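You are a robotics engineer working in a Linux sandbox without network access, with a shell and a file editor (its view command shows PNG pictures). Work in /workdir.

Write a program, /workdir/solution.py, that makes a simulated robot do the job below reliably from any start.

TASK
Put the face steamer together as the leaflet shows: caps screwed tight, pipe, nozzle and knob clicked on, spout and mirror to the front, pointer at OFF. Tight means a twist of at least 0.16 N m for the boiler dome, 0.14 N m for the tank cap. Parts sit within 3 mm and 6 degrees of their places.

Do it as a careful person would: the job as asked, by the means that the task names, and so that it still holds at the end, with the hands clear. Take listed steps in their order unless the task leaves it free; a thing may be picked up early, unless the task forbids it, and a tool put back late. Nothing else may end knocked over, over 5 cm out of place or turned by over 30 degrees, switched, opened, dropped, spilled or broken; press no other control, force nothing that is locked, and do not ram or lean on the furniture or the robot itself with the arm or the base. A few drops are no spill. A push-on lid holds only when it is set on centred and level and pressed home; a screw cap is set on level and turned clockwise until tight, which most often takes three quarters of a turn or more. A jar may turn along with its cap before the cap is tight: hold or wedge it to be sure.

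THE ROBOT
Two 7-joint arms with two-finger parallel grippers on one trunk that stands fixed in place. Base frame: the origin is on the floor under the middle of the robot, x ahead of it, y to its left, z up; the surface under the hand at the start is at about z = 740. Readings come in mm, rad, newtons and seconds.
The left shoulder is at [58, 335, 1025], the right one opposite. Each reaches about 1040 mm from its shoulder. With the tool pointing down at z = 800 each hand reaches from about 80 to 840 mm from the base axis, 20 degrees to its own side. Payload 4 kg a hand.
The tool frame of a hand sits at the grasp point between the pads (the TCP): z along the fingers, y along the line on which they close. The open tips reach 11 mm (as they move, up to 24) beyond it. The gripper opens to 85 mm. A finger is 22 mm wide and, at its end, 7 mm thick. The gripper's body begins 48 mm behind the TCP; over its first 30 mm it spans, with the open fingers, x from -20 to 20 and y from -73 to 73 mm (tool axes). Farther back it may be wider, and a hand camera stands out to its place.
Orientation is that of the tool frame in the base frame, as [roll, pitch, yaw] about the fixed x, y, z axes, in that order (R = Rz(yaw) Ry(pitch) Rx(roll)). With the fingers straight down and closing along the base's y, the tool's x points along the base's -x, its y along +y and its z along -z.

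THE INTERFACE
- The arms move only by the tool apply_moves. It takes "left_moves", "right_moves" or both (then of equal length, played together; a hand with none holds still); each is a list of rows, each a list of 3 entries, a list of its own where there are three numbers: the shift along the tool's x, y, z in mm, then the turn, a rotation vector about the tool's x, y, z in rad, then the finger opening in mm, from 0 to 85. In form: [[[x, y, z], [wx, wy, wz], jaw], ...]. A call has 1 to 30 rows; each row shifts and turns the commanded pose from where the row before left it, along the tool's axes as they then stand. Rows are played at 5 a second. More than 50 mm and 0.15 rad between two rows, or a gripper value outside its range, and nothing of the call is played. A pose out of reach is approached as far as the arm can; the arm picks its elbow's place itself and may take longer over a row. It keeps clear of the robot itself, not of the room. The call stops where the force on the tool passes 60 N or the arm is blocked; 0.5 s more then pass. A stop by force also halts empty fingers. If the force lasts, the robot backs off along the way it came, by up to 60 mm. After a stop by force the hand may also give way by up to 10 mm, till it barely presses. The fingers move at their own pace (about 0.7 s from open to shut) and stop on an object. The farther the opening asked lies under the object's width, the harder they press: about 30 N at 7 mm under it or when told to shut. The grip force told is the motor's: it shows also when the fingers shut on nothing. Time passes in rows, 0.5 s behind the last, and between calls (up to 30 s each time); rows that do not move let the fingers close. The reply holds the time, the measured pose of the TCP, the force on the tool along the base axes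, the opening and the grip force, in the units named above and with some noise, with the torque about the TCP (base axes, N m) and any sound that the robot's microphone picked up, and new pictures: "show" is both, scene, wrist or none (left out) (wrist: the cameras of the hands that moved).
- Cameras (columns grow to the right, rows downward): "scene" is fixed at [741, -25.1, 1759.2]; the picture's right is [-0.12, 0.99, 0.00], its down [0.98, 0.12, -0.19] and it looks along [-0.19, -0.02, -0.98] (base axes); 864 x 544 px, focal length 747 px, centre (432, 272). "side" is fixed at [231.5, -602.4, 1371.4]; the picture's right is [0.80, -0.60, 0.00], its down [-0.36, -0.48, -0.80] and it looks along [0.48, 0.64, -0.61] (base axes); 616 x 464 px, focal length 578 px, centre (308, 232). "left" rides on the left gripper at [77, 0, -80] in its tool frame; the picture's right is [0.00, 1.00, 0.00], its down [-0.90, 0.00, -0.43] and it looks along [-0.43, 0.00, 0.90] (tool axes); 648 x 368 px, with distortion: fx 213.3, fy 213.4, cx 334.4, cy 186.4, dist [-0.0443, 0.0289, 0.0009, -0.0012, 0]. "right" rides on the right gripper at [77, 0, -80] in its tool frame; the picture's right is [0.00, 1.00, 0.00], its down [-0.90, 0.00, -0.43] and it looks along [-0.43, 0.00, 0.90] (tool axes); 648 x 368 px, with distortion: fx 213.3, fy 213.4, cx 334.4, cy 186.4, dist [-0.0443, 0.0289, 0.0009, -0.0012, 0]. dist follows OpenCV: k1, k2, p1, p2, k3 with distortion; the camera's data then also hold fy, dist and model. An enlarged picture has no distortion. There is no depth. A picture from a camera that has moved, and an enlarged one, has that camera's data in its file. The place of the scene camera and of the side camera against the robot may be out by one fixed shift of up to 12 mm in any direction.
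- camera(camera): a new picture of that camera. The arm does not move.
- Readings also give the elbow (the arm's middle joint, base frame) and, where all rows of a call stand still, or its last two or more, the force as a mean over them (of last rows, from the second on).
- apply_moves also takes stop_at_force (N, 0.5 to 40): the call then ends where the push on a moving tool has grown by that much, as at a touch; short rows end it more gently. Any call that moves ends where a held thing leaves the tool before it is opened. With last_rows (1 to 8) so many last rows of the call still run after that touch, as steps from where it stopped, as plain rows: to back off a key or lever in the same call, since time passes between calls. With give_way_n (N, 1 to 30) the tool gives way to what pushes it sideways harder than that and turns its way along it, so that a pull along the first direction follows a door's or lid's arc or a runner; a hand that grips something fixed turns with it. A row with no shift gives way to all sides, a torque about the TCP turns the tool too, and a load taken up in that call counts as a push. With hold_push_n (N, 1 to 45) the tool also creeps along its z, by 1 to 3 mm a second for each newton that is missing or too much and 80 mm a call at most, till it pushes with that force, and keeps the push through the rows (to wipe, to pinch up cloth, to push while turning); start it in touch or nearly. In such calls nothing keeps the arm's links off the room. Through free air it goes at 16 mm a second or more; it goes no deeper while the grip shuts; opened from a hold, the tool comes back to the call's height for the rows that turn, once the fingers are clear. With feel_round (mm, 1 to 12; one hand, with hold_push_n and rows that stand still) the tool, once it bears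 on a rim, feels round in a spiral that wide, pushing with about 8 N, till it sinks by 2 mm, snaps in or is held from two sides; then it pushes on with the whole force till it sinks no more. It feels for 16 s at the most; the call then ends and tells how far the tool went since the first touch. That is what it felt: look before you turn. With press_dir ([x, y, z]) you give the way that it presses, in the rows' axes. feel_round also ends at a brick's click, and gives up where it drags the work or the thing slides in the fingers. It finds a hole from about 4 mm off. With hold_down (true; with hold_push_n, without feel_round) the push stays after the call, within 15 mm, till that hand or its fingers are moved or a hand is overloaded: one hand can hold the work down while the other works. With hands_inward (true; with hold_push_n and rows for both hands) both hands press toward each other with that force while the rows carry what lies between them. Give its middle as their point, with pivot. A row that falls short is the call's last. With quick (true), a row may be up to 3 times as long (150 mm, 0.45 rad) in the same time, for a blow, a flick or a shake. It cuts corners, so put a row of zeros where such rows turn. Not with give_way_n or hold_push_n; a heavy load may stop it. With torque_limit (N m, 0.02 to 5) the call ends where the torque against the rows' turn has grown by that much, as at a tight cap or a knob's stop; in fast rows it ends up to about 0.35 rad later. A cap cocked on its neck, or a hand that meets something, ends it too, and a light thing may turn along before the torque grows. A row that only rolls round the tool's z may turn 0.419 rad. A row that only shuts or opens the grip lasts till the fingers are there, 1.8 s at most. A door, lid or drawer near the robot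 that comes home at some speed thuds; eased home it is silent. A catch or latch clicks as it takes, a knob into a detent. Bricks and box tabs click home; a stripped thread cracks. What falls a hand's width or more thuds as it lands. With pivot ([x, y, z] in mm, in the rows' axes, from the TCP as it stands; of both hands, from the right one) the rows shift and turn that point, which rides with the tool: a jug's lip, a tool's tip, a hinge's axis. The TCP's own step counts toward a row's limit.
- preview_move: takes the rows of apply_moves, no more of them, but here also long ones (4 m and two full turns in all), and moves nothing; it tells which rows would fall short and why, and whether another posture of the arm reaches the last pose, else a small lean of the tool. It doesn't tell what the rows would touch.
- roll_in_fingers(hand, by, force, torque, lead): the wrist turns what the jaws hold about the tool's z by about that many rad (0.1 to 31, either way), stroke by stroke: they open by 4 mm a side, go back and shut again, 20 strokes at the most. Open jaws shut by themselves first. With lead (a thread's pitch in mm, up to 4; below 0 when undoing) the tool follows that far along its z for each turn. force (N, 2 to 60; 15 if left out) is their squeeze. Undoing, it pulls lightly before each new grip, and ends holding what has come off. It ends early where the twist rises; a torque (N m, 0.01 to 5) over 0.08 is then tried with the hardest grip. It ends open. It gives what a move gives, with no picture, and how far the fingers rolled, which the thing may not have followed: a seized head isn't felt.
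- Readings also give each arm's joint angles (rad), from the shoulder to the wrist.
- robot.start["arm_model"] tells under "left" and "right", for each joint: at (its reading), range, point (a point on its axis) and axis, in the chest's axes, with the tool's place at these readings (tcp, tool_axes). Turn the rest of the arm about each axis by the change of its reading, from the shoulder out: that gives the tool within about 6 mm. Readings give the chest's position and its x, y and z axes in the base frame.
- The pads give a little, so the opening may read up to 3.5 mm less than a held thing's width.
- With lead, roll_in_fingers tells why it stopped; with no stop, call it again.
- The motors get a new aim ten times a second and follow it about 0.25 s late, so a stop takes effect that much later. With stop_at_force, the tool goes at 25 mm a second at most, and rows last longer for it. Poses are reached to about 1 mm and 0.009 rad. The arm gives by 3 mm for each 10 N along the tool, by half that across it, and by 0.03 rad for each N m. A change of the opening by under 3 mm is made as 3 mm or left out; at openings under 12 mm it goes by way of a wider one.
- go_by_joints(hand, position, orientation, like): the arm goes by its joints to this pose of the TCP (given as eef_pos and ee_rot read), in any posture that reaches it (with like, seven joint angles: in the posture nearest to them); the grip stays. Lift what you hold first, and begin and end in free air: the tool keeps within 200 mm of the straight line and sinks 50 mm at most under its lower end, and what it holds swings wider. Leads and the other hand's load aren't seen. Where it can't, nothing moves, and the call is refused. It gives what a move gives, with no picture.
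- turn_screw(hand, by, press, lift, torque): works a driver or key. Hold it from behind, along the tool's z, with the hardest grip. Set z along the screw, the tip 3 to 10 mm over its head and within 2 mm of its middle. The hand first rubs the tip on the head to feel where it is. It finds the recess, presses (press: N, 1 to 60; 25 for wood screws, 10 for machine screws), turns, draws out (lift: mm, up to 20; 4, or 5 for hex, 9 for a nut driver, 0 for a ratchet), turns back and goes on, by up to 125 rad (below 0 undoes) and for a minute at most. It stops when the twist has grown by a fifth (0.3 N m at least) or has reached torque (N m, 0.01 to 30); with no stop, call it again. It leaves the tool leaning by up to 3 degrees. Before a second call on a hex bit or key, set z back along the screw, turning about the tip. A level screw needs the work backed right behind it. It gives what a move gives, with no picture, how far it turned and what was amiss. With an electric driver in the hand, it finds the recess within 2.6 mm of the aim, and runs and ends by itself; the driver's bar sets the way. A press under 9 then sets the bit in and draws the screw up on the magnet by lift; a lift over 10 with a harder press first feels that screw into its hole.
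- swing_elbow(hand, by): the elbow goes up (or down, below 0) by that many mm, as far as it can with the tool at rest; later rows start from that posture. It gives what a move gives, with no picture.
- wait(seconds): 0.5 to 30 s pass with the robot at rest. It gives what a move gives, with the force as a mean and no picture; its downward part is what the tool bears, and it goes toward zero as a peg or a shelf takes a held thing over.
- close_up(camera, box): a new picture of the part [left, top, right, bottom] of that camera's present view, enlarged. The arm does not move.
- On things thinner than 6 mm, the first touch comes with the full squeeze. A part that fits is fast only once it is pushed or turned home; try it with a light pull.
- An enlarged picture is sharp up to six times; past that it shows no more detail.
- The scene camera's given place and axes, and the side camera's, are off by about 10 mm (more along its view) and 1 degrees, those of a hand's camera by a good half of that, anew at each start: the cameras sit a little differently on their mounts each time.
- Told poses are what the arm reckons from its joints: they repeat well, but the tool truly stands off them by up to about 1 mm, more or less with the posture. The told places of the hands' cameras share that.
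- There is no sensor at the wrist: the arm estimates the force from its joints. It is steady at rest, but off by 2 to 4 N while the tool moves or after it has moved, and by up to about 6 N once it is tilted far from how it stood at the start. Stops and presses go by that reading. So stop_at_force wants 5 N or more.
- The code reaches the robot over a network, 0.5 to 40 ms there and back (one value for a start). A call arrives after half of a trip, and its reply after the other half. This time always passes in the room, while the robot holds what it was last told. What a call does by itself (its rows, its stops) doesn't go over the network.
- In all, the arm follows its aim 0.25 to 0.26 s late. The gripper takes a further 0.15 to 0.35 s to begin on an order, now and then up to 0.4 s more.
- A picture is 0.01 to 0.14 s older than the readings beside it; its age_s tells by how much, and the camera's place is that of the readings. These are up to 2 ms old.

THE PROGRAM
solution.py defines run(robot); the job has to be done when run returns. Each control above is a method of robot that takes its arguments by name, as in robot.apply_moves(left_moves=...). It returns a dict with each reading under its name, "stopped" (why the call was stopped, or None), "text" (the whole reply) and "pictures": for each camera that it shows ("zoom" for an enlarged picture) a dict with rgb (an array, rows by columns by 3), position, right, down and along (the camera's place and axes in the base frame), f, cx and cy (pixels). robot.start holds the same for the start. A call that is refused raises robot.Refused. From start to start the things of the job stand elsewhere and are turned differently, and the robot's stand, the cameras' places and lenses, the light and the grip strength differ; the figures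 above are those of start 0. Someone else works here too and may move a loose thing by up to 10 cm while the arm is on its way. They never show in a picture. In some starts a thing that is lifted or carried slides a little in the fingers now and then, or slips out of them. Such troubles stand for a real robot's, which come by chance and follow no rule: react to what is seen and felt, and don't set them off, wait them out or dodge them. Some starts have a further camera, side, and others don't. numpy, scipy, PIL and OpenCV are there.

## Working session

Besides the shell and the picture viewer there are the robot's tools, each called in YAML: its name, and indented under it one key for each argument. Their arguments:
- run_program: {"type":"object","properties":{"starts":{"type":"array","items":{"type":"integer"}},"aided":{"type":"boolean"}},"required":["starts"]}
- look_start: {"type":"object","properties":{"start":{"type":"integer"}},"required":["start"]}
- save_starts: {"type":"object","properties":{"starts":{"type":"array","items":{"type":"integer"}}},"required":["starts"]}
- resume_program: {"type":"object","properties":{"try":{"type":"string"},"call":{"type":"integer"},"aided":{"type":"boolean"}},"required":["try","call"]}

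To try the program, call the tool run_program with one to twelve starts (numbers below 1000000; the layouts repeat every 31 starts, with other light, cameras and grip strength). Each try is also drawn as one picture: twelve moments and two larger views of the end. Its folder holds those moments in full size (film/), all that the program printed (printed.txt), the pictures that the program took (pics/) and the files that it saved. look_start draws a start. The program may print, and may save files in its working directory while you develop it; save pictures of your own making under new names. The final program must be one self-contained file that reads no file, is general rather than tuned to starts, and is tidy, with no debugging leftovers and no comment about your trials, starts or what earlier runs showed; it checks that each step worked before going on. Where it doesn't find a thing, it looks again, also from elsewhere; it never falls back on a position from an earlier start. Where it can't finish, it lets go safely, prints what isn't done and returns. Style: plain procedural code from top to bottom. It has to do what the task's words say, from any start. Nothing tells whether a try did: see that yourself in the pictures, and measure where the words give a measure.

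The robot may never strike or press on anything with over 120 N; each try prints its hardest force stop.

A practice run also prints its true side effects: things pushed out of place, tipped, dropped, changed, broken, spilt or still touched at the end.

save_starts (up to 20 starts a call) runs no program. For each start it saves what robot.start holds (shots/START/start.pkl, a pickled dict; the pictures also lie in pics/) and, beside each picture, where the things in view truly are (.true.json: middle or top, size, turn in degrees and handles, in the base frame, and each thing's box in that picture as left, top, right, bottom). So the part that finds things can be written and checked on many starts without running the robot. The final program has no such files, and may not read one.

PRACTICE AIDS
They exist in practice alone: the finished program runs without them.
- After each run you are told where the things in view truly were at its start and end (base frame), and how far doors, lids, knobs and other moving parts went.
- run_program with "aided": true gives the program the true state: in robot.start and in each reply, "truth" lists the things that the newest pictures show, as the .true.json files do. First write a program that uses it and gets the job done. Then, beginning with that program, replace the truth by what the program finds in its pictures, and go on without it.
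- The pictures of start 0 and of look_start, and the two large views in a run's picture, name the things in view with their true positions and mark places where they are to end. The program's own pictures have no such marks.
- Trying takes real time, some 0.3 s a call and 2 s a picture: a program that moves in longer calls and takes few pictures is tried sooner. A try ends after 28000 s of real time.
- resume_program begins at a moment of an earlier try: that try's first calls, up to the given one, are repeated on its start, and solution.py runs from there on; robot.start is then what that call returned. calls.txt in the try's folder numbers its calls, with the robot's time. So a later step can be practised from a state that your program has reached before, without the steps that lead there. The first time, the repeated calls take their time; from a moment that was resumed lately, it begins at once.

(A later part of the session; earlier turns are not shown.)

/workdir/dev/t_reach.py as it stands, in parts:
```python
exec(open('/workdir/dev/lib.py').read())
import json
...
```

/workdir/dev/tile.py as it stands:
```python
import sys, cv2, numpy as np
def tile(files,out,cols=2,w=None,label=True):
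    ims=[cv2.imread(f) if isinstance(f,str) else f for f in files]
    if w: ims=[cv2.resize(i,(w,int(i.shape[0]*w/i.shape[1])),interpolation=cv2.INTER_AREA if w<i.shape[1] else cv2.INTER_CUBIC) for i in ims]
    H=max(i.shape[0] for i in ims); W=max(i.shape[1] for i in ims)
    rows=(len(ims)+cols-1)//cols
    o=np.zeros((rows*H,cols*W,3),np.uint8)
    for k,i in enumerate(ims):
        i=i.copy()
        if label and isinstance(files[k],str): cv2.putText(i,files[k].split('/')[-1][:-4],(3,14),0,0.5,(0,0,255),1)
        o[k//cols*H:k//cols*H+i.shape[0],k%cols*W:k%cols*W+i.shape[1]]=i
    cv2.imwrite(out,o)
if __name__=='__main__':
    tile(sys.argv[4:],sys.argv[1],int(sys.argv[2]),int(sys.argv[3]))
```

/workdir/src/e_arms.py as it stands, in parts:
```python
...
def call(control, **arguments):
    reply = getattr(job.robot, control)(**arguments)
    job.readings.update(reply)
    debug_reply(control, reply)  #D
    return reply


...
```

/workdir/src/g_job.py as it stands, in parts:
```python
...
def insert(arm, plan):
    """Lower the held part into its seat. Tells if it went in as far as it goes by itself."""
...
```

```bash
cd /workdir && grep -v "joints allow" runs/010_start0/printed.txt | cut -c1-220
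```

```text
[5 5] scene 0.54 2
[13 24] mount [-8.09 -2.76  0.63  0.3  -0.   -0.12] housing [641.05  15.58 739.69   0.01   0.01 -91.34] residual 1.35
[15 30] found basket 0.53 [714.1  219.93 743.85] 0.00
[15 30] found ring 0.50 [709.45 344.81 751.36] -0.00
[15 30] found dome 0.47 [520.04 337.05 743.94] -0.00
[15 30] found nozzle 0.44 [624.98 341.32 743.96] -122.50
[15 30] found cucumber 0.43 [667.15 277.89 743.85] 0.00
[15 30] found cup 0.37 [519.63 212.03 744.06] -0.00
[15 30] found pipe 0.30 [614.72 210.98 743.99] 0.00
[17 45]    miss [-0.23 -0.5   0.96  0.21  0.4   0.04] [0.344, 0.813, -0.546, 0.984, 0.391, 1.442, 2.627]
[23 57]    miss [ 0.36  0.24 -1.28 -0.03 -0.    0.05] [0.536, 1.042, -0.065, 0.592, 0.056, 1.508, 0.234]
[24 57] mount [ 8.82  0.   -2.58  0.25  0.45  0.33] housing [641.38  15.25 739.35   0.    -0.02 -91.35] residual 1.47
[25 64]    miss [ 0.36  0.08  1.47 -0.18 -0.21  0.44] [-0.23, 0.41, -0.668, 1.71, 0.305, 1.066, 2.63]
[26 64] found cap 0.51 [ 521.11 -181.22  743.98] -0.00
[26 64] found filter 0.43 [ 621.01 -182.71  743.89] 0.00
[26 64] found battery 0.42 [ 619.56 -302.55  743.91] 90.30
[26 64] found vial 0.38 [ 570.6  -241.72  743.94] -0.00
[26 64] found tank 0.38 [ 519.43 -300.53  743.94] 88.97
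[26 64] found mirror 0.16 [ 524.39 -127.05  744.  ] -19.75
[26 64] ===== cup real 72 cpu 17
[26 64] plan cup left cost 0.0 lean 0 spin 20 turned 80 
[28 75]    miss [-0.41 -0.13 -1.02  0.21 -0.   -0.2 ] [-0.065, 0.599, -0.464, 1.756, 0.333, 0.866, 2.241]
[29 75] plan cup left cost 0.0 lean 0 spin 0 turned 80 
[31 79]   hover 0.40 [ 0.26  0.01 -0.12  0.   -0.05 -0.  ] true-est [1.  0.  0.1] tilt 0/0 yaw 0
[34 84]   grip 42.00 29.60 [ 0.17  0.02 -0.7   0.09  0.16 -0.38]
[37 88]   held 0.50 [ 2.26 -0.7  -2.5  -0.44  1.1   0.03] w 41.60 true-est [-0.6 -0.2  2.9] tilt 0/1 yaw 0
[37 88]   housing 0.80 [ 0.22 -0.21  0.44 -0.01  0.    0.07]
[39 90]   held 0.52 [-0.3  -0.02  0.22  0.15 -0.05  0.03] w 41.60 true-est [-0.1  0.5  1.8] tilt 1/0 yaw 0
[39 90]   housing 0.79 [-0.28 -0.06  0.09 -0.01  0.01 -0.02]
[40 91]   aim [ 1.45 -0.49 42.04 -0.1  -0.49  0.35]
[41 94]   down [ 0.34  0.12 -1.77  0.07 -0.31  0.07] [2.7, -0.8, 0.5]
[43 96]   fast True
[44 96]   housing 0.77 [ 0.31  0.07  0.33 -0.    0.02 -0.07]
[44 96]   check 0.39 [-0.18  0.07 -2.73 -0.5   0.97 -0.  ] true-est [0.2 0.1 2.5] tilt 0/1 yaw 0
The cup is in place.
[44 96] ===== tank real 113 cpu 19
[44 96] plan tank right cost 1.8 lean 0 spin 180 turned -90 
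[46 105]    miss [ 0.32 -0.01  0.48 -0.21 -0.34 -0.41] [-0.159, 0.497, -0.319, 1.775, 0.199, 0.897, 1.311]
[47 105] plan tank right cost 1.8 lean 0 spin 180 turned -90 
[49 110]   hover 0.42 [ 0.18 -0.43  0.04 -0.01 -0.03 -0.07] true-est [ 0.2 -0.5  0.1] tilt 0/0 yaw 180
[52 116]   grip 52.00 29.60 [ 0.53  0.76  0.01  0.1   0.07 -0.23]
[54 121]    miss [ 0.64  0.09  1.39  0.11 -0.07 -0.02] [0.274, 1.082, -0.614, 0.709, 0.541, 1.459, 2.461]
[55 121]   held 0.52 [ 0.35  0.26 -0.35 -0.08 -0.25  0.11] w 52.00 true-est [ 0.3 -0.8  0.5] tilt 0/0 yaw -180
[55 121]   housing 0.68 [-0.49  0.43 -0.76  0.01 -0.    0.09]
[57 123]   held 0.52 [-0.3   0.03 -0.23 -0.05  0.07  0.11] w 52.00 true-est [-0.1  0.   0.6] tilt 0/0 yaw -180
[57 123]   housing 0.71 [-0.05 -0.04 -0.21  0.   -0.    0.03]
[58 124]   aim [ 0.56 -0.41 31.59 -0.29 -0.27  0.12]
[59 126]   down [-0.05 -0.14  5.89 -0.    0.13  0.07] [-1.7, -0.3, -0.1]
[61 129]   fast True
[62 129]   housing 0.79 [ 0.15 -0.1   0.15  0.   -0.   -0.04]
[62 129]   check 0.29 [-0.18 -0.17  6.54  0.1   0.41 -0.09] true-est [ 0.9 -0.1  0.1] tilt 0/0 yaw -180
The tank is in place.
[62 129] ===== filter real 152 cpu 22
[62 129] plan filter right cost 0.8 lean 8 spin 0 turned 100 
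[64 133] found cap 0.75 [ 521.44 -180.71  743.88] 0.00
[64 133] plan filter right cost 0.8 lean 8 spin 0 turned 100 
[66 137]   hover 0.61 [ 0.05  0.2  -0.24 -0.04  0.01  0.  ] true-est [ 0.9  0.1 -0.1] tilt 0/0 yaw 0
[69 142]   grip 30.80 29.10 [ 0.07  0.22  0.47 -0.04 -0.08  0.32]
[72 146]   held 0.67 [ 0.57  0.14 -0.51  0.13 -0.61 -0.  ] w 30.40 true-est [-0.1 -0.1  0.5] tilt 0/0 yaw 0
[72 146]   housing 0.55 [ 0.36 -0.08 -0.04 -0.    0.    0.03]
[74 148]   held 0.65 [-0.05  0.14  0.12  0.03  0.05 -0.  ] w 30.40 true-est [-0.6 -0.6  1.2] tilt 0/0 yaw 0
[74 148]   housing 0.54 [-0.35  0.15  0.03  0.   -0.    0.  ]
[75 149]   aim [ 0.47 -0.25 66.33  0.06 -0.15 -0.03]
[76 153]   down [ 0.78 -1.01  6.93 -0.01 -0.15 -0.16] [-0.7, -0.1, 1.3]
[78 155]   fast True
[79 155]   housing 0.53 [-0.08 -0.02 -0.19  0.01 -0.01 -0.04]
[79 155]   check 0.54 [-0.09 -0.29  6.75  0.63 -0.33  0.  ] true-est [-0.1 -0.2  0.6] tilt 0/1 yaw 0
The filter is in place.
[79 155] ===== ring real 184 cpu 24
[79 155] plan ring left cost 0.0 lean 0 spin 20 turned 70 
[82 166] plan ring left cost 0.0 lean 0 spin 20 turned 70 
[84 170]   hover 0.52 [ 0.31  0.15 -0.23 -0.   -0.   -0.  ] true-est [ 0.8  0.2 -0.1] tilt 0/0 yaw 0
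[87 174]   grip 6.40 29.00 [-0.22 -0.32  0.47  0.09  0.51 -0.09]
[90 180]   held 0.72 [ 0.28  0.63  0.46 -0.94  1.07  0.  ] w 6.00 true-est [0.6 0.4 0.2] tilt 1/1 yaw 0
[90 180]   housing 0.61 [ 0.34 -0.14  0.53  0.   -0.    0.04]
[92 181]   held 0.70 [ 0.17 -0.09  0.14  0.04  0.03 -0.01] w 6.00 true-est [0.5 0.1 0.2] tilt 0/0 yaw 0
[92 181]   housing 0.66 [-0.14  0.02  0.19 -0.01  0.   -0.05]
[93 182]   aim [ 0.01 -0.1  22.83  0.1  -0.06  0.15]
[94 183]   down [-0.05 -0.23 16.03  0.1  -0.06 -0.37] [0.5, 1.2, 1.1]
[96 186]   fast True
[97 186]   housing 0.62 [ 0.23 -0.07 -0.12  0.   -0.    0.01]
[97 186]   check 0.24 [ 0.32  0.09 -0.06  0.19 -0.89  0.  ] true-est [0.2 0.4 8.2] tilt 8/1 yaw 0
The ring is in place.
[97 186] ===== basket real 226 cpu 25
[97 186] plan basket left cost 0.0 lean 0 spin 10 turned 80 
[99 190] plan basket left cost 0.0 lean 0 spin 10 turned 80 
[101 193]   hover 0.52 [ 0.13  0.14  0.18  0.01 -0.03  0.  ] true-est [ 0.6 -0.  -0.5] tilt 0/0 yaw 0
[104 198]   grip 41.60 28.90 [-0.67 -0.15 -0.74  0.1   0.03 -0.  ]
[107 202]   held 0.58 [ 0.32 -0.75 -0.8   0.04 -0.02  0.  ] w 41.60 true-est [0.4 0.  1.1] tilt 1/0 yaw 0
[107 202]   housing 0.59 [-0.1  -0.09 -0.09 -0.   -0.   -0.03]
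[109 204]   held 0.55 [-0.13 -0.04  0.21  0.15  0.1   0.01] w 41.60 true-est [0.5 0.4 1. ] tilt 0/0 yaw 0
[109 204]   housing 0.55 [ 0.08 -0.02 -0.09  0.   -0.01  0.06]
[110 205]   aim [ 0.15 -0.09 25.51  0.03 -0.06 -0.14]
[111 207]   down [ 0.26 -0.03  0.21  0.07  0.06  0.38] [-1.6, 0.5, 3.6]
[113 210]   fast True
[114 210]   housing 0.70 [-0.14  0.13  0.1   0.   -0.    0.01]
[114 210]   check 0.54 [ 0.31 -0.13  0.11  0.1  -0.15 -0.  ] true-est [0.3 0.4 0.2] tilt 0/0 yaw 0
The basket is in place.
[114 210] ===== cucumber real 257 cpu 27
[114 210] plan cucumber left cost 0.0 lean 0 spin 10 turned 70 
[116 214] plan cucumber left cost 0.0 lean 0 spin 10 turned 70 
[118 218]   hover 0.36 [ 0.14  0.07  0.24 -0.06  0.04 -0.  ] true-est [ 0.3  0.  -0.2] tilt 0/0 yaw 0
[121 222]   grip 24.00 4.90 [ 0.39  0.56 -0.32  0.14  0.29 -0.18]
[124 227]   held 0.50 [ 1.77 -0.48 -2.13 -0.26  1.32 -0.01] w 24.00 true-est [-1.1 -0.1  2.4] tilt 1/1 yaw 0
[124 227]   housing 0.53 [ 0.02 -0.32  0.07 -0.01  0.01 -0.03]
[126 229]   held 0.55 [ 0.2   0.    0.06  0.11  0.14 -0.01] w 24.00 true-est [-1.3  0.4  2. ] tilt 1/0 yaw 0
[126 229]   housing 0.56 [ 0.02  0.13 -0.04 -0.    0.    0.05]
[127 230]   aim [ 0.2  -0.04 32.12  0.2   0.   -0.05]
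[128 233]   down [-0.55  1.07 -1.48  0.2   0.   -0.05] [0.7, 1.2, 0.3]
[130 235]   fast True
[131 235]   housing 0.55 [-0.04 -0.05  0.06  0.    0.   -0.04]
[131 235]   check 0.37 [-0.    0.25 -2.39 -0.67  0.42  0.  ] true-est [-1.6  0.8  2.6] tilt 0/1 yaw 0
The cucumber is in place.
[131 235] ===== dome real 293 cpu 29
[131 235] plan dome left cost 0.1 lean 0 spin 20 turned 70 
[132 240]    miss [ 0.75 -0.19  0.98  0.09 -0.17 -0.09] [-0.318, 0.536, -0.435, 1.794, 0.286, 0.869, 2.541]
[133 240] plan dome left cost 0.1 lean 0 spin 20 turned 70 
[135 243]   hover 0.57 [-0.14 -0.21  0.28  0.   -0.01  0.  ] true-est [ 1.1  0.1 -0.7] tilt 0/0 yaw 0
[138 250]   grip 59.60 29.10 [ 0.8  -0.26 -0.34 -0.03  0.25 -0.09]
[140 255]    miss [ 1.26 -0.18 -0.11 -0.   -0.14  0.11] [0.265, 0.984, -0.469, 0.763, 0.387, 1.459, 2.581]
[141 255]   held 0.65 [ 1.02 -0.54 -0.33  0.37 -0.08  0.  ] w 59.60 true-est [-0.  -0.1 -0.1] tilt 0/0 yaw 0
[141 255]   housing 0.41 [ 0.13  0.06  0.   -0.   -0.    0.  ]
[143 256]   held 0.64 [-0.38  0.08  0.19  0.09  0.05 -0.  ] w 59.60 true-est [ 0.3 -0.4  0. ] tilt 0/0 yaw 0
[143 256]   housing 0.41 [-0.23 -0.02  0.01 -0.01 -0.    0.01]
[144 258]   aim [-0.43  0.32 58.85 -0.2   0.05 -0.12]
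[145 262]   down [ 0.26  0.39  4.36  0.11 -0.14  0.4 ] [0.5, 0.4, 4.4]
[146 263]   stroke 21 z 796.48 [0.06, 0.05, 0.31] [-1.0, 1.1, 5.6] 59.60
[150 277]   stroke 168 z 793.07 [0.28, -0.2, 0.05] [1.0, -2.4, 4.5] 59.60
[154 291]   stroke 168 z 790.67 [0.28, 0.17, 0.05] [1.0, -3.0, 5.3] 59.60
[158 307]   stroke 168 z 788.36 [-0.25, -0.1, 0.13] [0.7, 2.1, 3.5] 59.60
[160 309]   fast True
[161 309]   housing 0.70 [ 0.12 -0.17 -0.09 -0.   -0.   -0.04]
[161 309]   check 0.53 [ 0.26  0.22  0.67  0.14 -0.17 -0.  ] true-est [ 0.7  0.1 -0.4] tilt 0/0 yaw 0
The dome is in place.
[161 309] ===== cap real 405 cpu 30
[161 309] plan cap left cost 4.1 lean 8 spin 50 turned 40 
[163 314] plan cap left cost 4.1 lean 8 spin 50 turned 40 
[165 318]   hover 0.56 [-0.14 -0.39  0.28 -0.01  0.01  0.  ] true-est [ 0.7 -0.2 -0.3] tilt 0/0 yaw 0
[168 324]   grip 44.40 29.10 [ 0.04 -0.6  -0.41 -0.32  0.37  0.01]
[170 329]    miss [ 0.43 -0.22 -0.9  -0.22 -0.16 -0.41] [0.482, 1.042, -0.405, 0.621, 0.443, 1.421, 2.435]
[171 329]   held 0.56 [ 0.93 -0.47 -0.36  0.02  0.   -0.01] w 44.40 true-est [-0.1 -0.   0.8] tilt 0/0 yaw 0
[171 329]   housing 0.42 [-0.3   0.2   0.39 -0.01  0.01 -0.1 ]
[173 330]   held 0.57 [-0.12 -0.13  0.03  0.    0.02 -0.02] w 44.40 true-est [ 0.3 -0.3  0.6] tilt 0/0 yaw 0
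[173 330]   housing 0.43 [ 0.1  -0.07  0.01 -0.01  0.01  0.  ]
[174 332]   aim [ 0.54 -0.61 27.09 -0.45 -0.12  0.03]
[175 334]   down [ 0.07  0.44 10.39  0.02  0.09 -0.31] [-0.6, -0.2, 1.3]
[176 335]   stroke 28 z 856.34 [0.16, 0.0, 0.13] [-0.2, -0.4, 0.6] 44.40
[180 344]   stroke 77 z 856.02 [0.08, 0.09, -0.15] [-2.8, 1.2, 3.5] 44.40
[184 353]   stroke 77 z 854.91 [0.12, 0.02, -0.02] [-1.4, -0.5, 1.7] 44.80
[188 362]   stroke 77 z 853.92 [0.04, 0.2, -0.07] [-0.8, -1.4, -0.2] 44.00
[192 371]   stroke 77 z 852.82 [-0.02, 0.02, -0.06] [-3.0, 0.1, 4.4] 44.80
[196 379]   stroke 77 z 851.81 [-0.24, 0.35, 0.0] [-1.7, 2.0, 2.5] 43.60
[200 389]   stroke 77 z 850.59 [0.36, -0.06, 0.13] [-1.0, -1.7, 2.7] 44.80
[204 398]   stroke 84 z 849.70 [-0.13, -0.07, -0.01] [-0.4, 0.1, 2.1] 44.00
[206 400]   fast True
[207 400]   housing 0.55 [ 0.04  0.12  0.17 -0.01  0.   -0.03]
[207 400]   check 0.50 [-0.03 -0.07  5.94 -0.06  0.31  0.  ] true-est [ 0.2  0.3 -0.3] tilt 0/0 yaw 0
The cap is in place.
[207 400] ===== knob real 581 cpu 33
[211 411] found knob 0.27 [ 715.21 -179.2   743.94] -39.98
[211 411] plan knob right cost 4.1 lean 8 spin 50 turned 0 
[213 415] plan knob right cost 4.2 lean 8 spin 50 turned 0 
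[215 420]   hover 0.50 [ 0.22  0.27 -0.51 -0.01  0.01 -0.11] true-est [ 0.8 -0.4  0.6] tilt 0/0 yaw -1
[218 425]   grip 27.60 29.30 [ 0.22  0.08 -0.48  0.08 -0.32 -0.1 ]
[220 430]    miss [ 0.68 -0.02  0.36  0.23  0.24 -0.38] [0.602, 1.054, -0.344, 0.806, 0.452, 1.328, 1.534]
[221 430]   held 0.62 [ 2.04 -0.27 -1.41  0.01 -0.24  1.15] w 27.60 true-est [-1.5  1.6  2.2] tilt 0/0 yaw -2
[221 430]   housing 0.49 [ 0.23  0.17 -0.13 -0.   -0.01  0.08]
[223 431]   held 0.65 [ 0.32  0.07 -0.23  0.06  1.29 -0.63] w 27.60 true-est [-1.   1.8  2.5] tilt 0/1 yaw -2
[223 431]   housing 0.48 [-0.01  0.21 -0.2  -0.   -0.01  0.1 ]
[224 432]   aim [-0.15  0.38 15.33 -0.23  0.12 -0.15]
[225 434]   down [ 1.03  1.19 -1.06 -0.07  0.13 -0.13] [2.6, -0.4, 0.8]
[226 437]   push [ 0.13  0.14  1.7  -0.15 -0.17  0.17] [-3.6, -4.3, 19.1]
[228 440]   fast True
[229 440]   housing 0.54 [ 0.26 -0.05  0.1  -0.   -0.    0.02]
[229 440]   check 0.34 [-0.33  0.3  -1.47 -0.39 -0.23  0.5 ] true-est [-0.2 -0.3  1.1] tilt 0/0 yaw -2
The knob is in place.
[229 440] ===== vial real 645 cpu 37
[229 440] plan vial right cost 0.0 lean 0 spin 350 turned 110 
[230 445]    miss [-1.05 -0.59 -1.92  0.38 -0.12 -0.23] [-0.176, 0.728, -0.572, 1.607, 0.468, 0.949, 2.41]
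[231 445] plan vial right cost 0.0 lean 0 spin 350 turned 110 
[233 448]   hover 0.38 [ 0.05 -0.01  0.27 -0.01 -0.03  0.  ] true-est [ 0.8 -0.6 -0.4] tilt 0/0 yaw 0
[236 454]   grip 19.60 29.50 [ 0.16 -0.64  0.25 -0.09  0.14 -0.11]
[238 459]    miss [ 0.95 -0.25  1.97  0.3  -0.26  0.08] [0.346, 1.021, -0.609, 0.955, 0.536, 1.3, 2.443]
[239 459]   held 0.54 [ 0.61  0.33 -0.32  0.23 -0.1  -0.01] w 19.60 true-est [0.7 0.2 0.2] tilt 1/0 yaw 0
[239 459]   housing 0.54 [-0.57 -0.04 -0.53  0.   -0.   -0.05]
[241 460]   held 0.58 [-0.35  0.07  0.28  0.09 -0.    0.  ] w 19.60 true-est [-0.1  0.2 -0.1] tilt 1/0 yaw 0
[241 460]   housing 0.51 [-0.15  0.2  -0.07  0.   -0.01 -0.  ]
[242 462]   aim [ 0.03 -0.46 24.89  0.06  0.14 -0.04]
[243 464]   down [-0.15 -0.06  0.79 -0.08  0.05 -0.04] [-2.5, -0.4, 3.9]
[245 466]   fast True
[246 466]   housing 0.56 [-0.15 -0.11 -0.22 -0.   -0.01  0.01]
[246 466]   check 0.43 [-0.19  0.15  1.44 -0.29 -0.4   0.  ] true-est [ 0.8 -0.9 -0.7] tilt 0/0 yaw 0
The vial is in place.
[246 466] ===== battery real 687 cpu 38
[246 466] plan battery right cost 2.1 lean 0 spin 270 turned -180 
[247 471]    miss [ 1.48  0.05  0.84 -0.2  -0.24  0.12] [-0.295, 0.801, -0.613, 1.452, 0.496, 1.04, 2.707]
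[248 471] plan battery right cost 2.0 lean 0 spin 270 turned -180 
[250 475]   hover 0.36 [-0.06 -0.52 -0.24 -0.05  0.02 -0.1 ] true-est [0.1 0.1 0.5] tilt 0/0 yaw 180
[253 481]   grip 46.00 29.30 [ 0.28 -0.18 -0.14 -0.22  0.17 -0.17]
[256 486]   held 0.78 [-0.07  0.37 -0.28  0.06  0.58  0.05] w 46.00 true-est [-0.3 -0.6  0.6] tilt 0/1 yaw -180
[256 486]   housing 0.48 [ 0.13  0.04  0.11 -0.    0.   -0.04]
[258 487]   held 0.80 [0.01 0.11 0.01 0.03 0.08 0.03] w 46.00 true-est [ 0.4 -0.6  1. ] tilt 0/0 yaw -180
[258 487]   housing 0.56 [ 0.05 -0.09  0.21 -0.01  0.01 -0.03]
[259 488]   aim [ 0.12 -0.41 31.14  0.09 -0.07 -0.03]
[260 491]   down [ 0.3   0.51  0.04  0.21 -0.07 -0.03] [-1.7, 0.4, 1.5]
[262 494]   fast True
[263 494]   housing 0.63 [-0.02 -0.16 -0.13 -0.01  0.    0.04]
[263 494]   check 0.56 [-0.08  0.12  0.34 -0.03  0.07  0.36] true-est [ 0.1 -0.6  0.2] tilt 0/0 yaw 180
The battery is in place.
[263 494] ===== pipe real 726 cpu 40
[263 494] plan pipe left cost 1.7 lean 0 spin 0 turned 80 
[266 504] plan pipe left cost 1.7 lean 0 spin 0 turned 80 
[268 507]   hover 0.29 [ 0.02 -0.01  0.    0.01  0.02  0.  ] true-est [ 0.9  0.2 -0.2] tilt 0/0 yaw 0
[271 512]   grip 40.00 29.50 [ 0.2   0.01 -0.24 -0.09 -0.02  0.21]
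[274 517]   held 0.61 [ 0.8  -0.67  0.09  0.24  0.15  0.01] w 40.00 true-est [ 0.4 -0.   0.5] tilt 0/0 yaw 0
[274 517]   housing 0.44 [ 0.26 -0.09  0.19 -0.    0.   -0.09]
[276 518]   held 0.63 [ 0.06 -0.16  0.13  0.01 -0.1   0.02] w 40.00 true-est [0.3 0.2 0.3] tilt 0/0 yaw 0
[276 518]   housing 0.44 [ 0.1  -0.01  0.09 -0.    0.   -0.06]
[277 520]   aim [ 0.12  0.03 21.11  0.26 -0.05 -0.21]
[278 522]   down [ 0.66 -0.16  2.02  0.14 -0.22 -0.21] [-0.3, -0.6, 5.6]
[279 525]   push [-1.98  0.12  7.31  0.18 -0.4  -0.11] [-1.4, 1.2, 17.1]
[280 527]   push [-0.7   0.1   9.01 -0.17 -0.23  0.  ] [-2.2, 1.6, 24.6]
[282 530]   fast False
[283 530]   housing 0.48 [-0.11 -0.07  0.19 -0.   -0.   -0.06]
[283 530]   check 0.36 [-0.01  0.18  1.97  0.03  0.22  0.  ] true-est [ 0.3 -0.  -0.4] tilt 0/0 yaw 0
The pipe is in place.
[283 530] ===== nozzle real 779 cpu 41
[283 530] plan nozzle left cost 5.9 lean 0 spin 246 turned 0 
[285 537] plan nozzle left cost 5.9 lean 0 spin 246 turned 0 
[287 540]   hover 0.68 [ 0.27  0.36  0.14 -0.   -0.    0.41] true-est [ 0.8  0.2 -0.1] tilt 0/0 yaw -0
[290 545]   grip 41.60 29.80 [-0.07 -0.11  0.05  0.1   0.01  0.06]
[292 551]    miss [ 1.35  0.13  0.9   0.1  -0.12 -0.08] [0.492, 0.942, 0.267, 0.641, -0.211, 1.576, 0.112]
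[293 551]   held 0.68 [ 0.79  0.51  0.24 -0.05  0.26  0.11] w 41.60 true-est [ 1.2 -0.3 -0.6] tilt 0/0 yaw -1
[293 551]   housing 0.44 [-0.2  -0.37 -0.02  0.01 -0.    0.1 ]
[295 552]   held 0.73 [-0.02  0.06 -0.26 -0.05  0.2  -0.21] w 41.60 true-est [ 1.4 -0.4 -0.1] tilt 0/0 yaw -0
[295 552]   housing 0.47 [-0.15 -0.02 -0.09  0.01 -0.    0.09]
[296 553]   aim [-0.34 -0.43 19.41 -0.04  0.06 -0.21]
[297 555]   down [ 0.38  0.47  7.32 -0.41 -0.35  0.09] [0.6, -0.3, 0.1]
[299 556]   held 0.72 [ 0.06  0.36 -0.04 -0.03 -0.21  0.12] w 41.60 true-est [ 1.5 -0.1 -0.1] tilt 1/1 yaw 0
[299 556]   housing 0.45 [ 0.22 -0.14 -0.12  0.    0.    0.04]
[300 558]   aim [-0.31  0.67 19.38 -0.06 -0.16  0.17]
[301 560]   down [-0.24  0.09  7.38  0.15 -0.25  0.17] [-1.2, -1.0, 0.5]
[303 561]   held 0.74 [-0.15 -0.16 -0.06 -0.08  0.06 -0.18] w 41.60 true-est [1.1 0.5 0.3] tilt 0/0 yaw 0
[303 561]   housing 0.46 [-0.05  0.16 -0.14  0.   -0.    0.03]
[304 562]   aim [-0.02  0.07 19.16  0.02  0.01 -0.04]
[305 564]   down [-0.08  0.36  7.36  0.18 -0.06 -0.04] [-0.1, -0.1, -0.5]
[307 565]   held 0.73 [ 0.03  0.04 -0.09 -0.04  0.02 -0.06] w 41.60 true-est [ 1.5 -0.3 -0.3] tilt 0/0 yaw 0
[307 565]   housing 0.47 [-0.06 -0.03 -0.08  0.   -0.    0.03]
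[308 567]   aim [ 0.1   0.58 19.84  0.21 -0.03 -0.13]
[309 569]   down [ 0.4   0.07  7.14  0.01 -0.19 -0.18] [-0.1, -1.3, 0.7]
[311 570]   held 0.73 [ 0.38 -0.2  -0.01 -0.03 -0.04 -0.04] w 41.60 true-est [ 1.1 -0.2 -0.3] tilt 1/0 yaw 0
[311 570]   housing 0.48 [-0.15 -0.33 -0.03  0.   -0.    0.03]
[312 571]   aim [-0.48  0.4  19.46  0.09 -0.19 -0.25]
[313 573]   down [0.17 0.23 7.46 0.28 0.1  0.15] [-0.6, -1.0, 1.8]
[315 579]    miss [ -0.71   1.79 -11.09  -0.42  -0.3    0.3 ] [0.934, 0.817, 0.543, 1.541, -0.508, 0.915, -1.37]
[316 579]   held 0.69 [ 0.66 -0.68  4.25 -0.15  1.1  -1.07] w 41.60 true-est [ 1.3  0.8 -0.1] tilt 0/1 yaw -1
[316 579]   housing 0.28 [ 0.18  0.47  0.3  -0.   -0.    0.02]
[320 584] plan nozzle left cost 3.1 lean 0 spin 82 turned 0 
[322 591] missing nozzle 0.02
[323 596]    miss [ 0.6   0.06  1.15  0.2   0.31 -0.07] [-0.278, 0.387, -0.592, 1.721, 0.26, 1.061, 2.676]
[330 615]    miss [-1.58 -0.05  0.44 -0.26 -0.11 -0.16] [0.08, 0.616, -0.428, 1.286, 0.253, 1.297, 1.522]
[334 624] missing mirror 0.00
[334 624] found mirror 0.20 [ 721.68 -121.84  743.93] -81.51
[339 643]    miss [-0.37 -0.13  1.24  0.4   0.12  0.07] [0.126, 0.353, -0.613, 2.039, 0.752, 0.78, 1.557]
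Stopped: the nozzle was not found. Not fitted: nozzle, mirror
[341 649] end real 974 cpu 56
                                                                                                                                                                                                                            
```

View /workdir/runs/010_start0/film.png

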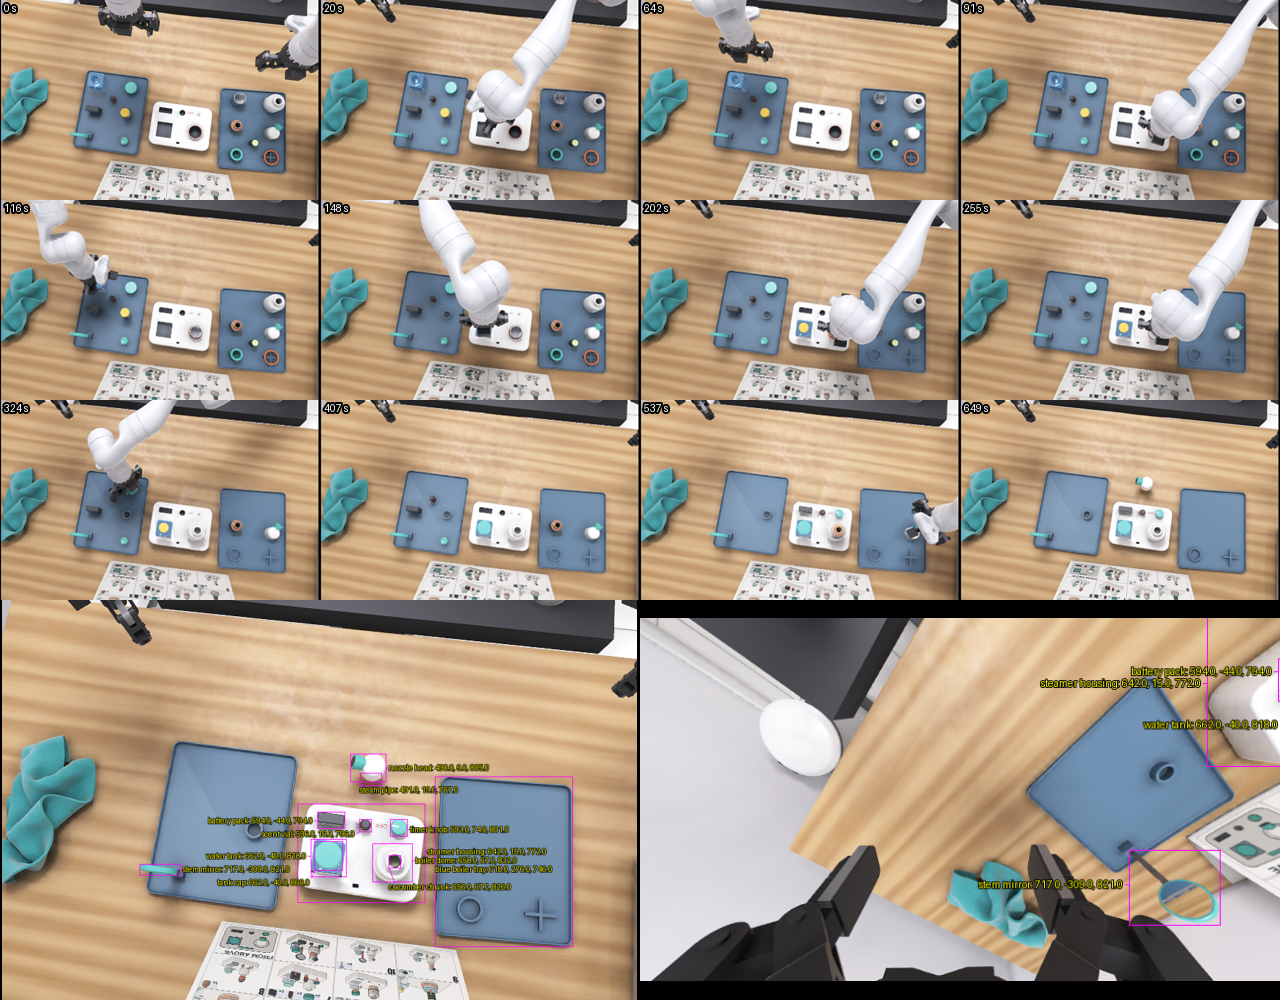

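```bash
cd /workdir && grep -E "heard|stopped|reach|short" runs/010_start0/printed.txt | sed 's/[a-z]* joints allow[^]]*\]//' | cut -c1-220; python3 -c "
import pickle
L=pickle.load(open('runs/010_start0/log.pkl','rb'))
print(L['views'][-20]['truth'])
print([v['pic'] for v in L['views'][:2]])
import cv2
print([(v['call'],cv2.imdecode(v['png'],1).shape[:2]) for v in L['views']])
"; ls runs/010_start0 runs/010_start0/pics | head -30; sed -n 140,165p runs/010_start0/calls.txt | cut -c1-200
```

```text
[59 126]    !  | stopped in row 10 (right hand): the force on the tool changed by as much as was asked; the commanded pose now lies on the row's line, as far along as the tool got
[76 153]    !  | stopped in row 19 (right hand): the force on the tool changed by as much as was asked; the commanded pose now lies on the row's line, as far along as the tool got
[158 307]    !  | stopped in row 21 (left hand): the torque grew by the amount asked; the commanded pose is now the measured one
[175 334]    !  | stopped in row 8 (left hand): the force on the tool changed by as much as was asked; the commanded pose now lies on the row's line, as far along as the tool got
[204 398]    !  | stopped in row 10 (left hand): the torque grew by the amount asked; the commanded pose is now the measured one
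[226 437]    !  | heard: snap
[297 555]    !  | stopped in row 6 (left hand): the force on the tool changed by as much as was asked; the commanded pose now lies on the row's line, as far along as the tool got
[301 560]    !  | stopped in row 7 (left hand): the force on the tool changed by as much as was asked; the commanded pose now lies on the row's line, as far along as the tool got
[305 564]    !  | stopped in row 7 (left hand): the force on the tool changed by as much as was asked; the commanded pose now lies on the row's line, as far along as the tool got
[309 569]    !  | stopped in row 7 (left hand): the force on the tool changed by as much as was asked; the commanded pose now lies on the row's line, as far along as the tool got
[313 573]    !  | stopped in row 7 (left hand): the force on the tool changed by as much as was asked; the commanded pose now lies on the row's line, as far along as the tool got
[315 579]    !  | heard: snap
[318 582]    !  | stopped in row 3 (left hand): the force on the tool changed by as much as was asked; the commanded pose now lies on the row's line, as far along as the tool got
{'housing': {'name': 'steamer housing', 'centre': [642.0, 15.0, 772.0], 'size': [210.0, 150.0, 64.0], 'yaw': -91.0, 'tilt': 0, 'foot_top_z': [740.0, 804.0]}, 'cup': {'name': 'boiler cup', 'centre': [657.0, 67.0, 794.0], 'size': [42.0, 42.0, 56.0], 'yaw': -90.0, 'tilt': 0, 'foot_top_z': [766.0, 822.0]}, 'ring': {'name': 'sealing ring', 'centre': [657.0, 67.0, 808.0], 'size': [51.0, 51.0, 9.0], 'yaw': -108.0, 'tilt': 0, 'foot_top_z': [804.0, 813.0]}, 'basket': {'name': 'herb basket', 'centre': [657.0, 67.0, 817.0], 'size': [42.0, 42.0, 31.0], 'yaw': -99.0, 'tilt': 0, 'foot_top_z': [802.0, 833.0]}, 'chunk': {'name': 'cucumber chunk', 'centre': [656.0, 67.0, 826.0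], 'size': [24.0, 24.0, 40.0], 'yaw': -109.0, 'tilt': 0, 'foot_top_z': [806.0, 846.0]}, 'tank': {'name': 'water tank', 'centre': [662.0, -40.0, 818.0], 'size': [52.0, 52.0, 92.0], 'yaw': -1.0, 'tilt': 0, 'foot_top_z': [772.0, 864.0]}, 'cartridge': {'name': 'filter cartridge', 'centre': [662.0, -41.0, 839.0], 'size': [31.0, 31.0, 71.0], 'yaw': -91.0, 'tilt': 0, 'foot_top_z': [804.0, 875.0]}, 'pack': {'name': 'battery pack', 'centre': [594.0, -44.0, 794.0], 'size': [46.0, 18.0, 56.0], 'yaw': -91.0, 'tilt': 0, 'foot_top_z': [766.0, 822.0]}, 'vial': {'name': 'scent vial', 'centre': [596.0, 16.0, 796.0], 'size': [20.0, 20.0, 48.0], 'yaw': -72.0, 'tilt': 0, 'foot_top_z': [772.0, 820.0]}, 'mirror': {'name': 'stem mirror', 'centre': [717.0, -309.0, 821.0], 'size': [58.0, 10.0, 154.0], 'yaw': -91.0, 'tilt': 1, 'foot_top_z': [744.0, 898.0]}, 'dome': {'name': 'boiler dome', 'centre': [658.0, 67.0, 832.0], 'size': [60.0, 60.0, 79.0], 'yaw': 112.0, 'tilt': 0, 'foot_top_z': [793.0, 872.0]}, 'pipe': {'name': 'steam pipe', 'centre': [616.0, 211.0, 771.0], 'size': [40.0, 40.0, 54.0], 'yaw': -88.0, 'tilt': 0, 'foot_top_z': [744.0, 798.0]}, 'head': {'name': 'nozzle head', 'centre': [617.0, 347.0, 769.0], 'size': [42.0, 62.0, 50.0], 'yaw': -123.0, 'tilt': 0, 'foot_top_z': [744.0, 794.0]}, 'cap': {'name': 'tank cap', 'centre': [662.0, -40.0, 866.0], 'size': [45.0, 45.0, 28.0], 'yaw': 38.0, 'tilt': 0, 'foot_top_z': [852.0, 880.0]}, 'knob': {'name': 'timer knob', 'centre': [593.0, 74.0, 801.0], 'size': [28.0, 28.0, 18.0], 'yaw': -93.0, 'tilt': 0, 'foot_top_z': [792.0, 810.0]}, 'tray': {'name': 'blue boiler tray', 'centre': [618.0, 276.0, 746.0], 'size': [240.0, 290.0, 12.0], 'yaw': -88.0, 'tilt': 0, 'foot_top_z': [740.0, 752.0]}, 'leaflet': {'name': 'steamer leaflet', 'centre': [887.0, -7.0, 873.0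], 'size': [420.0, 193.0, 265.0], 'yaw': -90.0, 'tilt': 0, 'foot_top_z': [740.0, 1005.0]}}
[{'position': array([ 482.2,   70.7, 1046.5]), 'right': array([0.208 , 0.9781, 0.0019]), 'down': array([ 0.8826, -0.1886,  0.4306]), 'along': array([ 0.4215, -0.0879, -0.9026]), 'f': 351.9, 'cx': 357.7, 'cy': 158.3, 'age_s': 0.023}, {'position': array([449.4,  78.4, 917.1]), 'right': array([ 2.107e-01,  9.776e-01, -2.000e-04]), 'down': array([ 0.6184, -0.1331,  0.7745]), 'along': array([ 0.757 , -0.1633, -0.6326]), 'f': 284.9, 'cx': 332.6, 'cy': 203.4, 'age_s': 0.029}]
[(7, (372, 648)), (9, (372, 648)), (11, (372, 648)), (13, (372, 648)), (15, (372, 648)), (18, (372, 648)), (20, (372, 648)), (22, (372, 648)), (24, (372, 648)), (26, (372, 648)), (29, (372, 648)), (31, (372, 648)), (37, (372, 648)), (39, (372, 648)), (44, (372, 648)), (47, (372, 648)), (49, (372, 648)), (55, (372, 648)), (57, (372, 648)), (62, (372, 648)), (64, (372, 648)), (66, (372, 648)), (72, (372, 648)), (74, (372, 648)), (79, (372, 648)), (82, (372, 648)), (84, (372, 648)), (90, (372, 648)), (92, (372, 648)), (97, (372, 648)), (99, (372, 648)), (101, (372, 648)), (107, (372, 648)), (109, (372, 648)), (114, (372, 648)), (116, (372, 648)), (118, (372, 648)), (124, (372, 648)), (126, (372, 648)), (131, (372, 648)), (133, (372, 648)), (135, (372, 648)), (141, (372, 648)), (143, (372, 648)), (161, (372, 648)), (163, (372, 648)), (165, (372, 648)), (171, (372, 648)), (173, (372, 648)), (207, (372, 648)), (211, (372, 648)), (213, (372, 648)), (215, (372, 648)), (221, (372, 648)), (223, (372, 648)), (229, (372, 648)), (231, (372, 648)), (233, (372, 648)), (239, (372, 648)), (241, (372, 648)), (246, (372, 648)), (248, (372, 648)), (250, (372, 648)), (256, (372, 648)), (258, (372, 648)), (263, (372, 648)), (266, (372, 648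)), (268, (372, 648)), (274, (372, 648)), (276, (372, 648)), (283, (372, 648)), (285, (372, 648)), (287, (372, 648)), (293, (372, 648)), (295, (372, 648)), (299, (372, 648)), (303, (372, 648)), (307, (372, 648)), (311, (372, 648)), (316, (372, 648)), (322, (372, 648)), (324, (372, 648)), (328, (372, 648)), (331, (372, 648)), (334, (372, 648)), (337, (372, 648)), (340, (372, 648))]
runs/010_start0:
calls.txt
film
film.png
log.pkl
pics
printed.txt
solution.py

runs/010_start0/pics:
000_left.json
000_left.png
000_right.json
000_right.png
000_scene.json
000_scene.png
000_side.json
000_side.png
006_scene.json
006_scene.png
009_zoom.json
009_zoom.png
011_zoom.json
011_zoom.png
014_zoom.json
014_zoom.png
016_zoom.json
016_zoom.png
019_zoom.json
019_zoom.png
140 255.0 s apply_moves
141 255.0 s close_up
142 256.5 s apply_moves
143 256.5 s close_up
144 257.8 s apply_moves
145 261.7 s apply_moves
146 262.8 s apply_moves
147 264.3 s apply_moves
148 269.8 s apply_moves
149 271.6 s apply_moves
150 276.9 s apply_moves
151 278.5 s apply_moves
152 284.0 s apply_moves
153 285.6 s apply_moves
154 291.0 s apply_moves
155 292.9 s apply_moves
156 298.4 s apply_moves
157 300.1 s apply_moves
158 306.6 s apply_moves
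159 307.8 s apply_moves
160 309.4 s apply_moves
161 309.5 s close_up
162 314.3 s apply_moves
163 314.3 s close_up
164 318.1 s apply_moves
165 318.1 s close_up
```

```bash
cd /workdir && cat > dev/view.py <<'EOF'
# view.py run_dir out cols width call... : pictures of a run with the fitted outlines
import sys,pickle,cv2,numpy as np
sys.path.insert(0,'/workdir/dev')
from tile import tile
L=pickle.load(open(sys.argv[1]+'/log.pkl','rb'))
plain='-p' in sys.argv
calls=[int(a) for a in sys.argv[5:] if a!='-p']; ims=[]
for v in L['views']:
    if v['call'] not in calls: continue
    im=cv2.cvtColor(cv2.imdecode(v['png'],1),cv2.COLOR_RGB2BGR); k=2
    im=cv2.resize(im,None,fx=k,fy=k,interpolation=cv2.INTER_CUBIC)
    if not plain:
        for name,pose,q,px,good in v['fits']:
            for p,g in zip(px,good): cv2.circle(im,(int((p[0]+.5)*k),int((p[1]+.5)*k)),1,(0,255,0) if g else (0,0,255),-1)
    cv2.putText(im,'%d %s'%(v['call'],' '.join('%s %.2f'%(f[0],f[2]) for f in v['fits'])),(5,30),0,1,(255,0,255),2)
    ims.append(im)
tile(ims,sys.argv[2],int(sys.argv[3]),int(sys.argv[4]))
EOF
python3 dev/view.py runs/010_start0 dev/t1.png 2 760 283 295 299 303 311 316 92 97 107 114
```

```text
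(no output)
```

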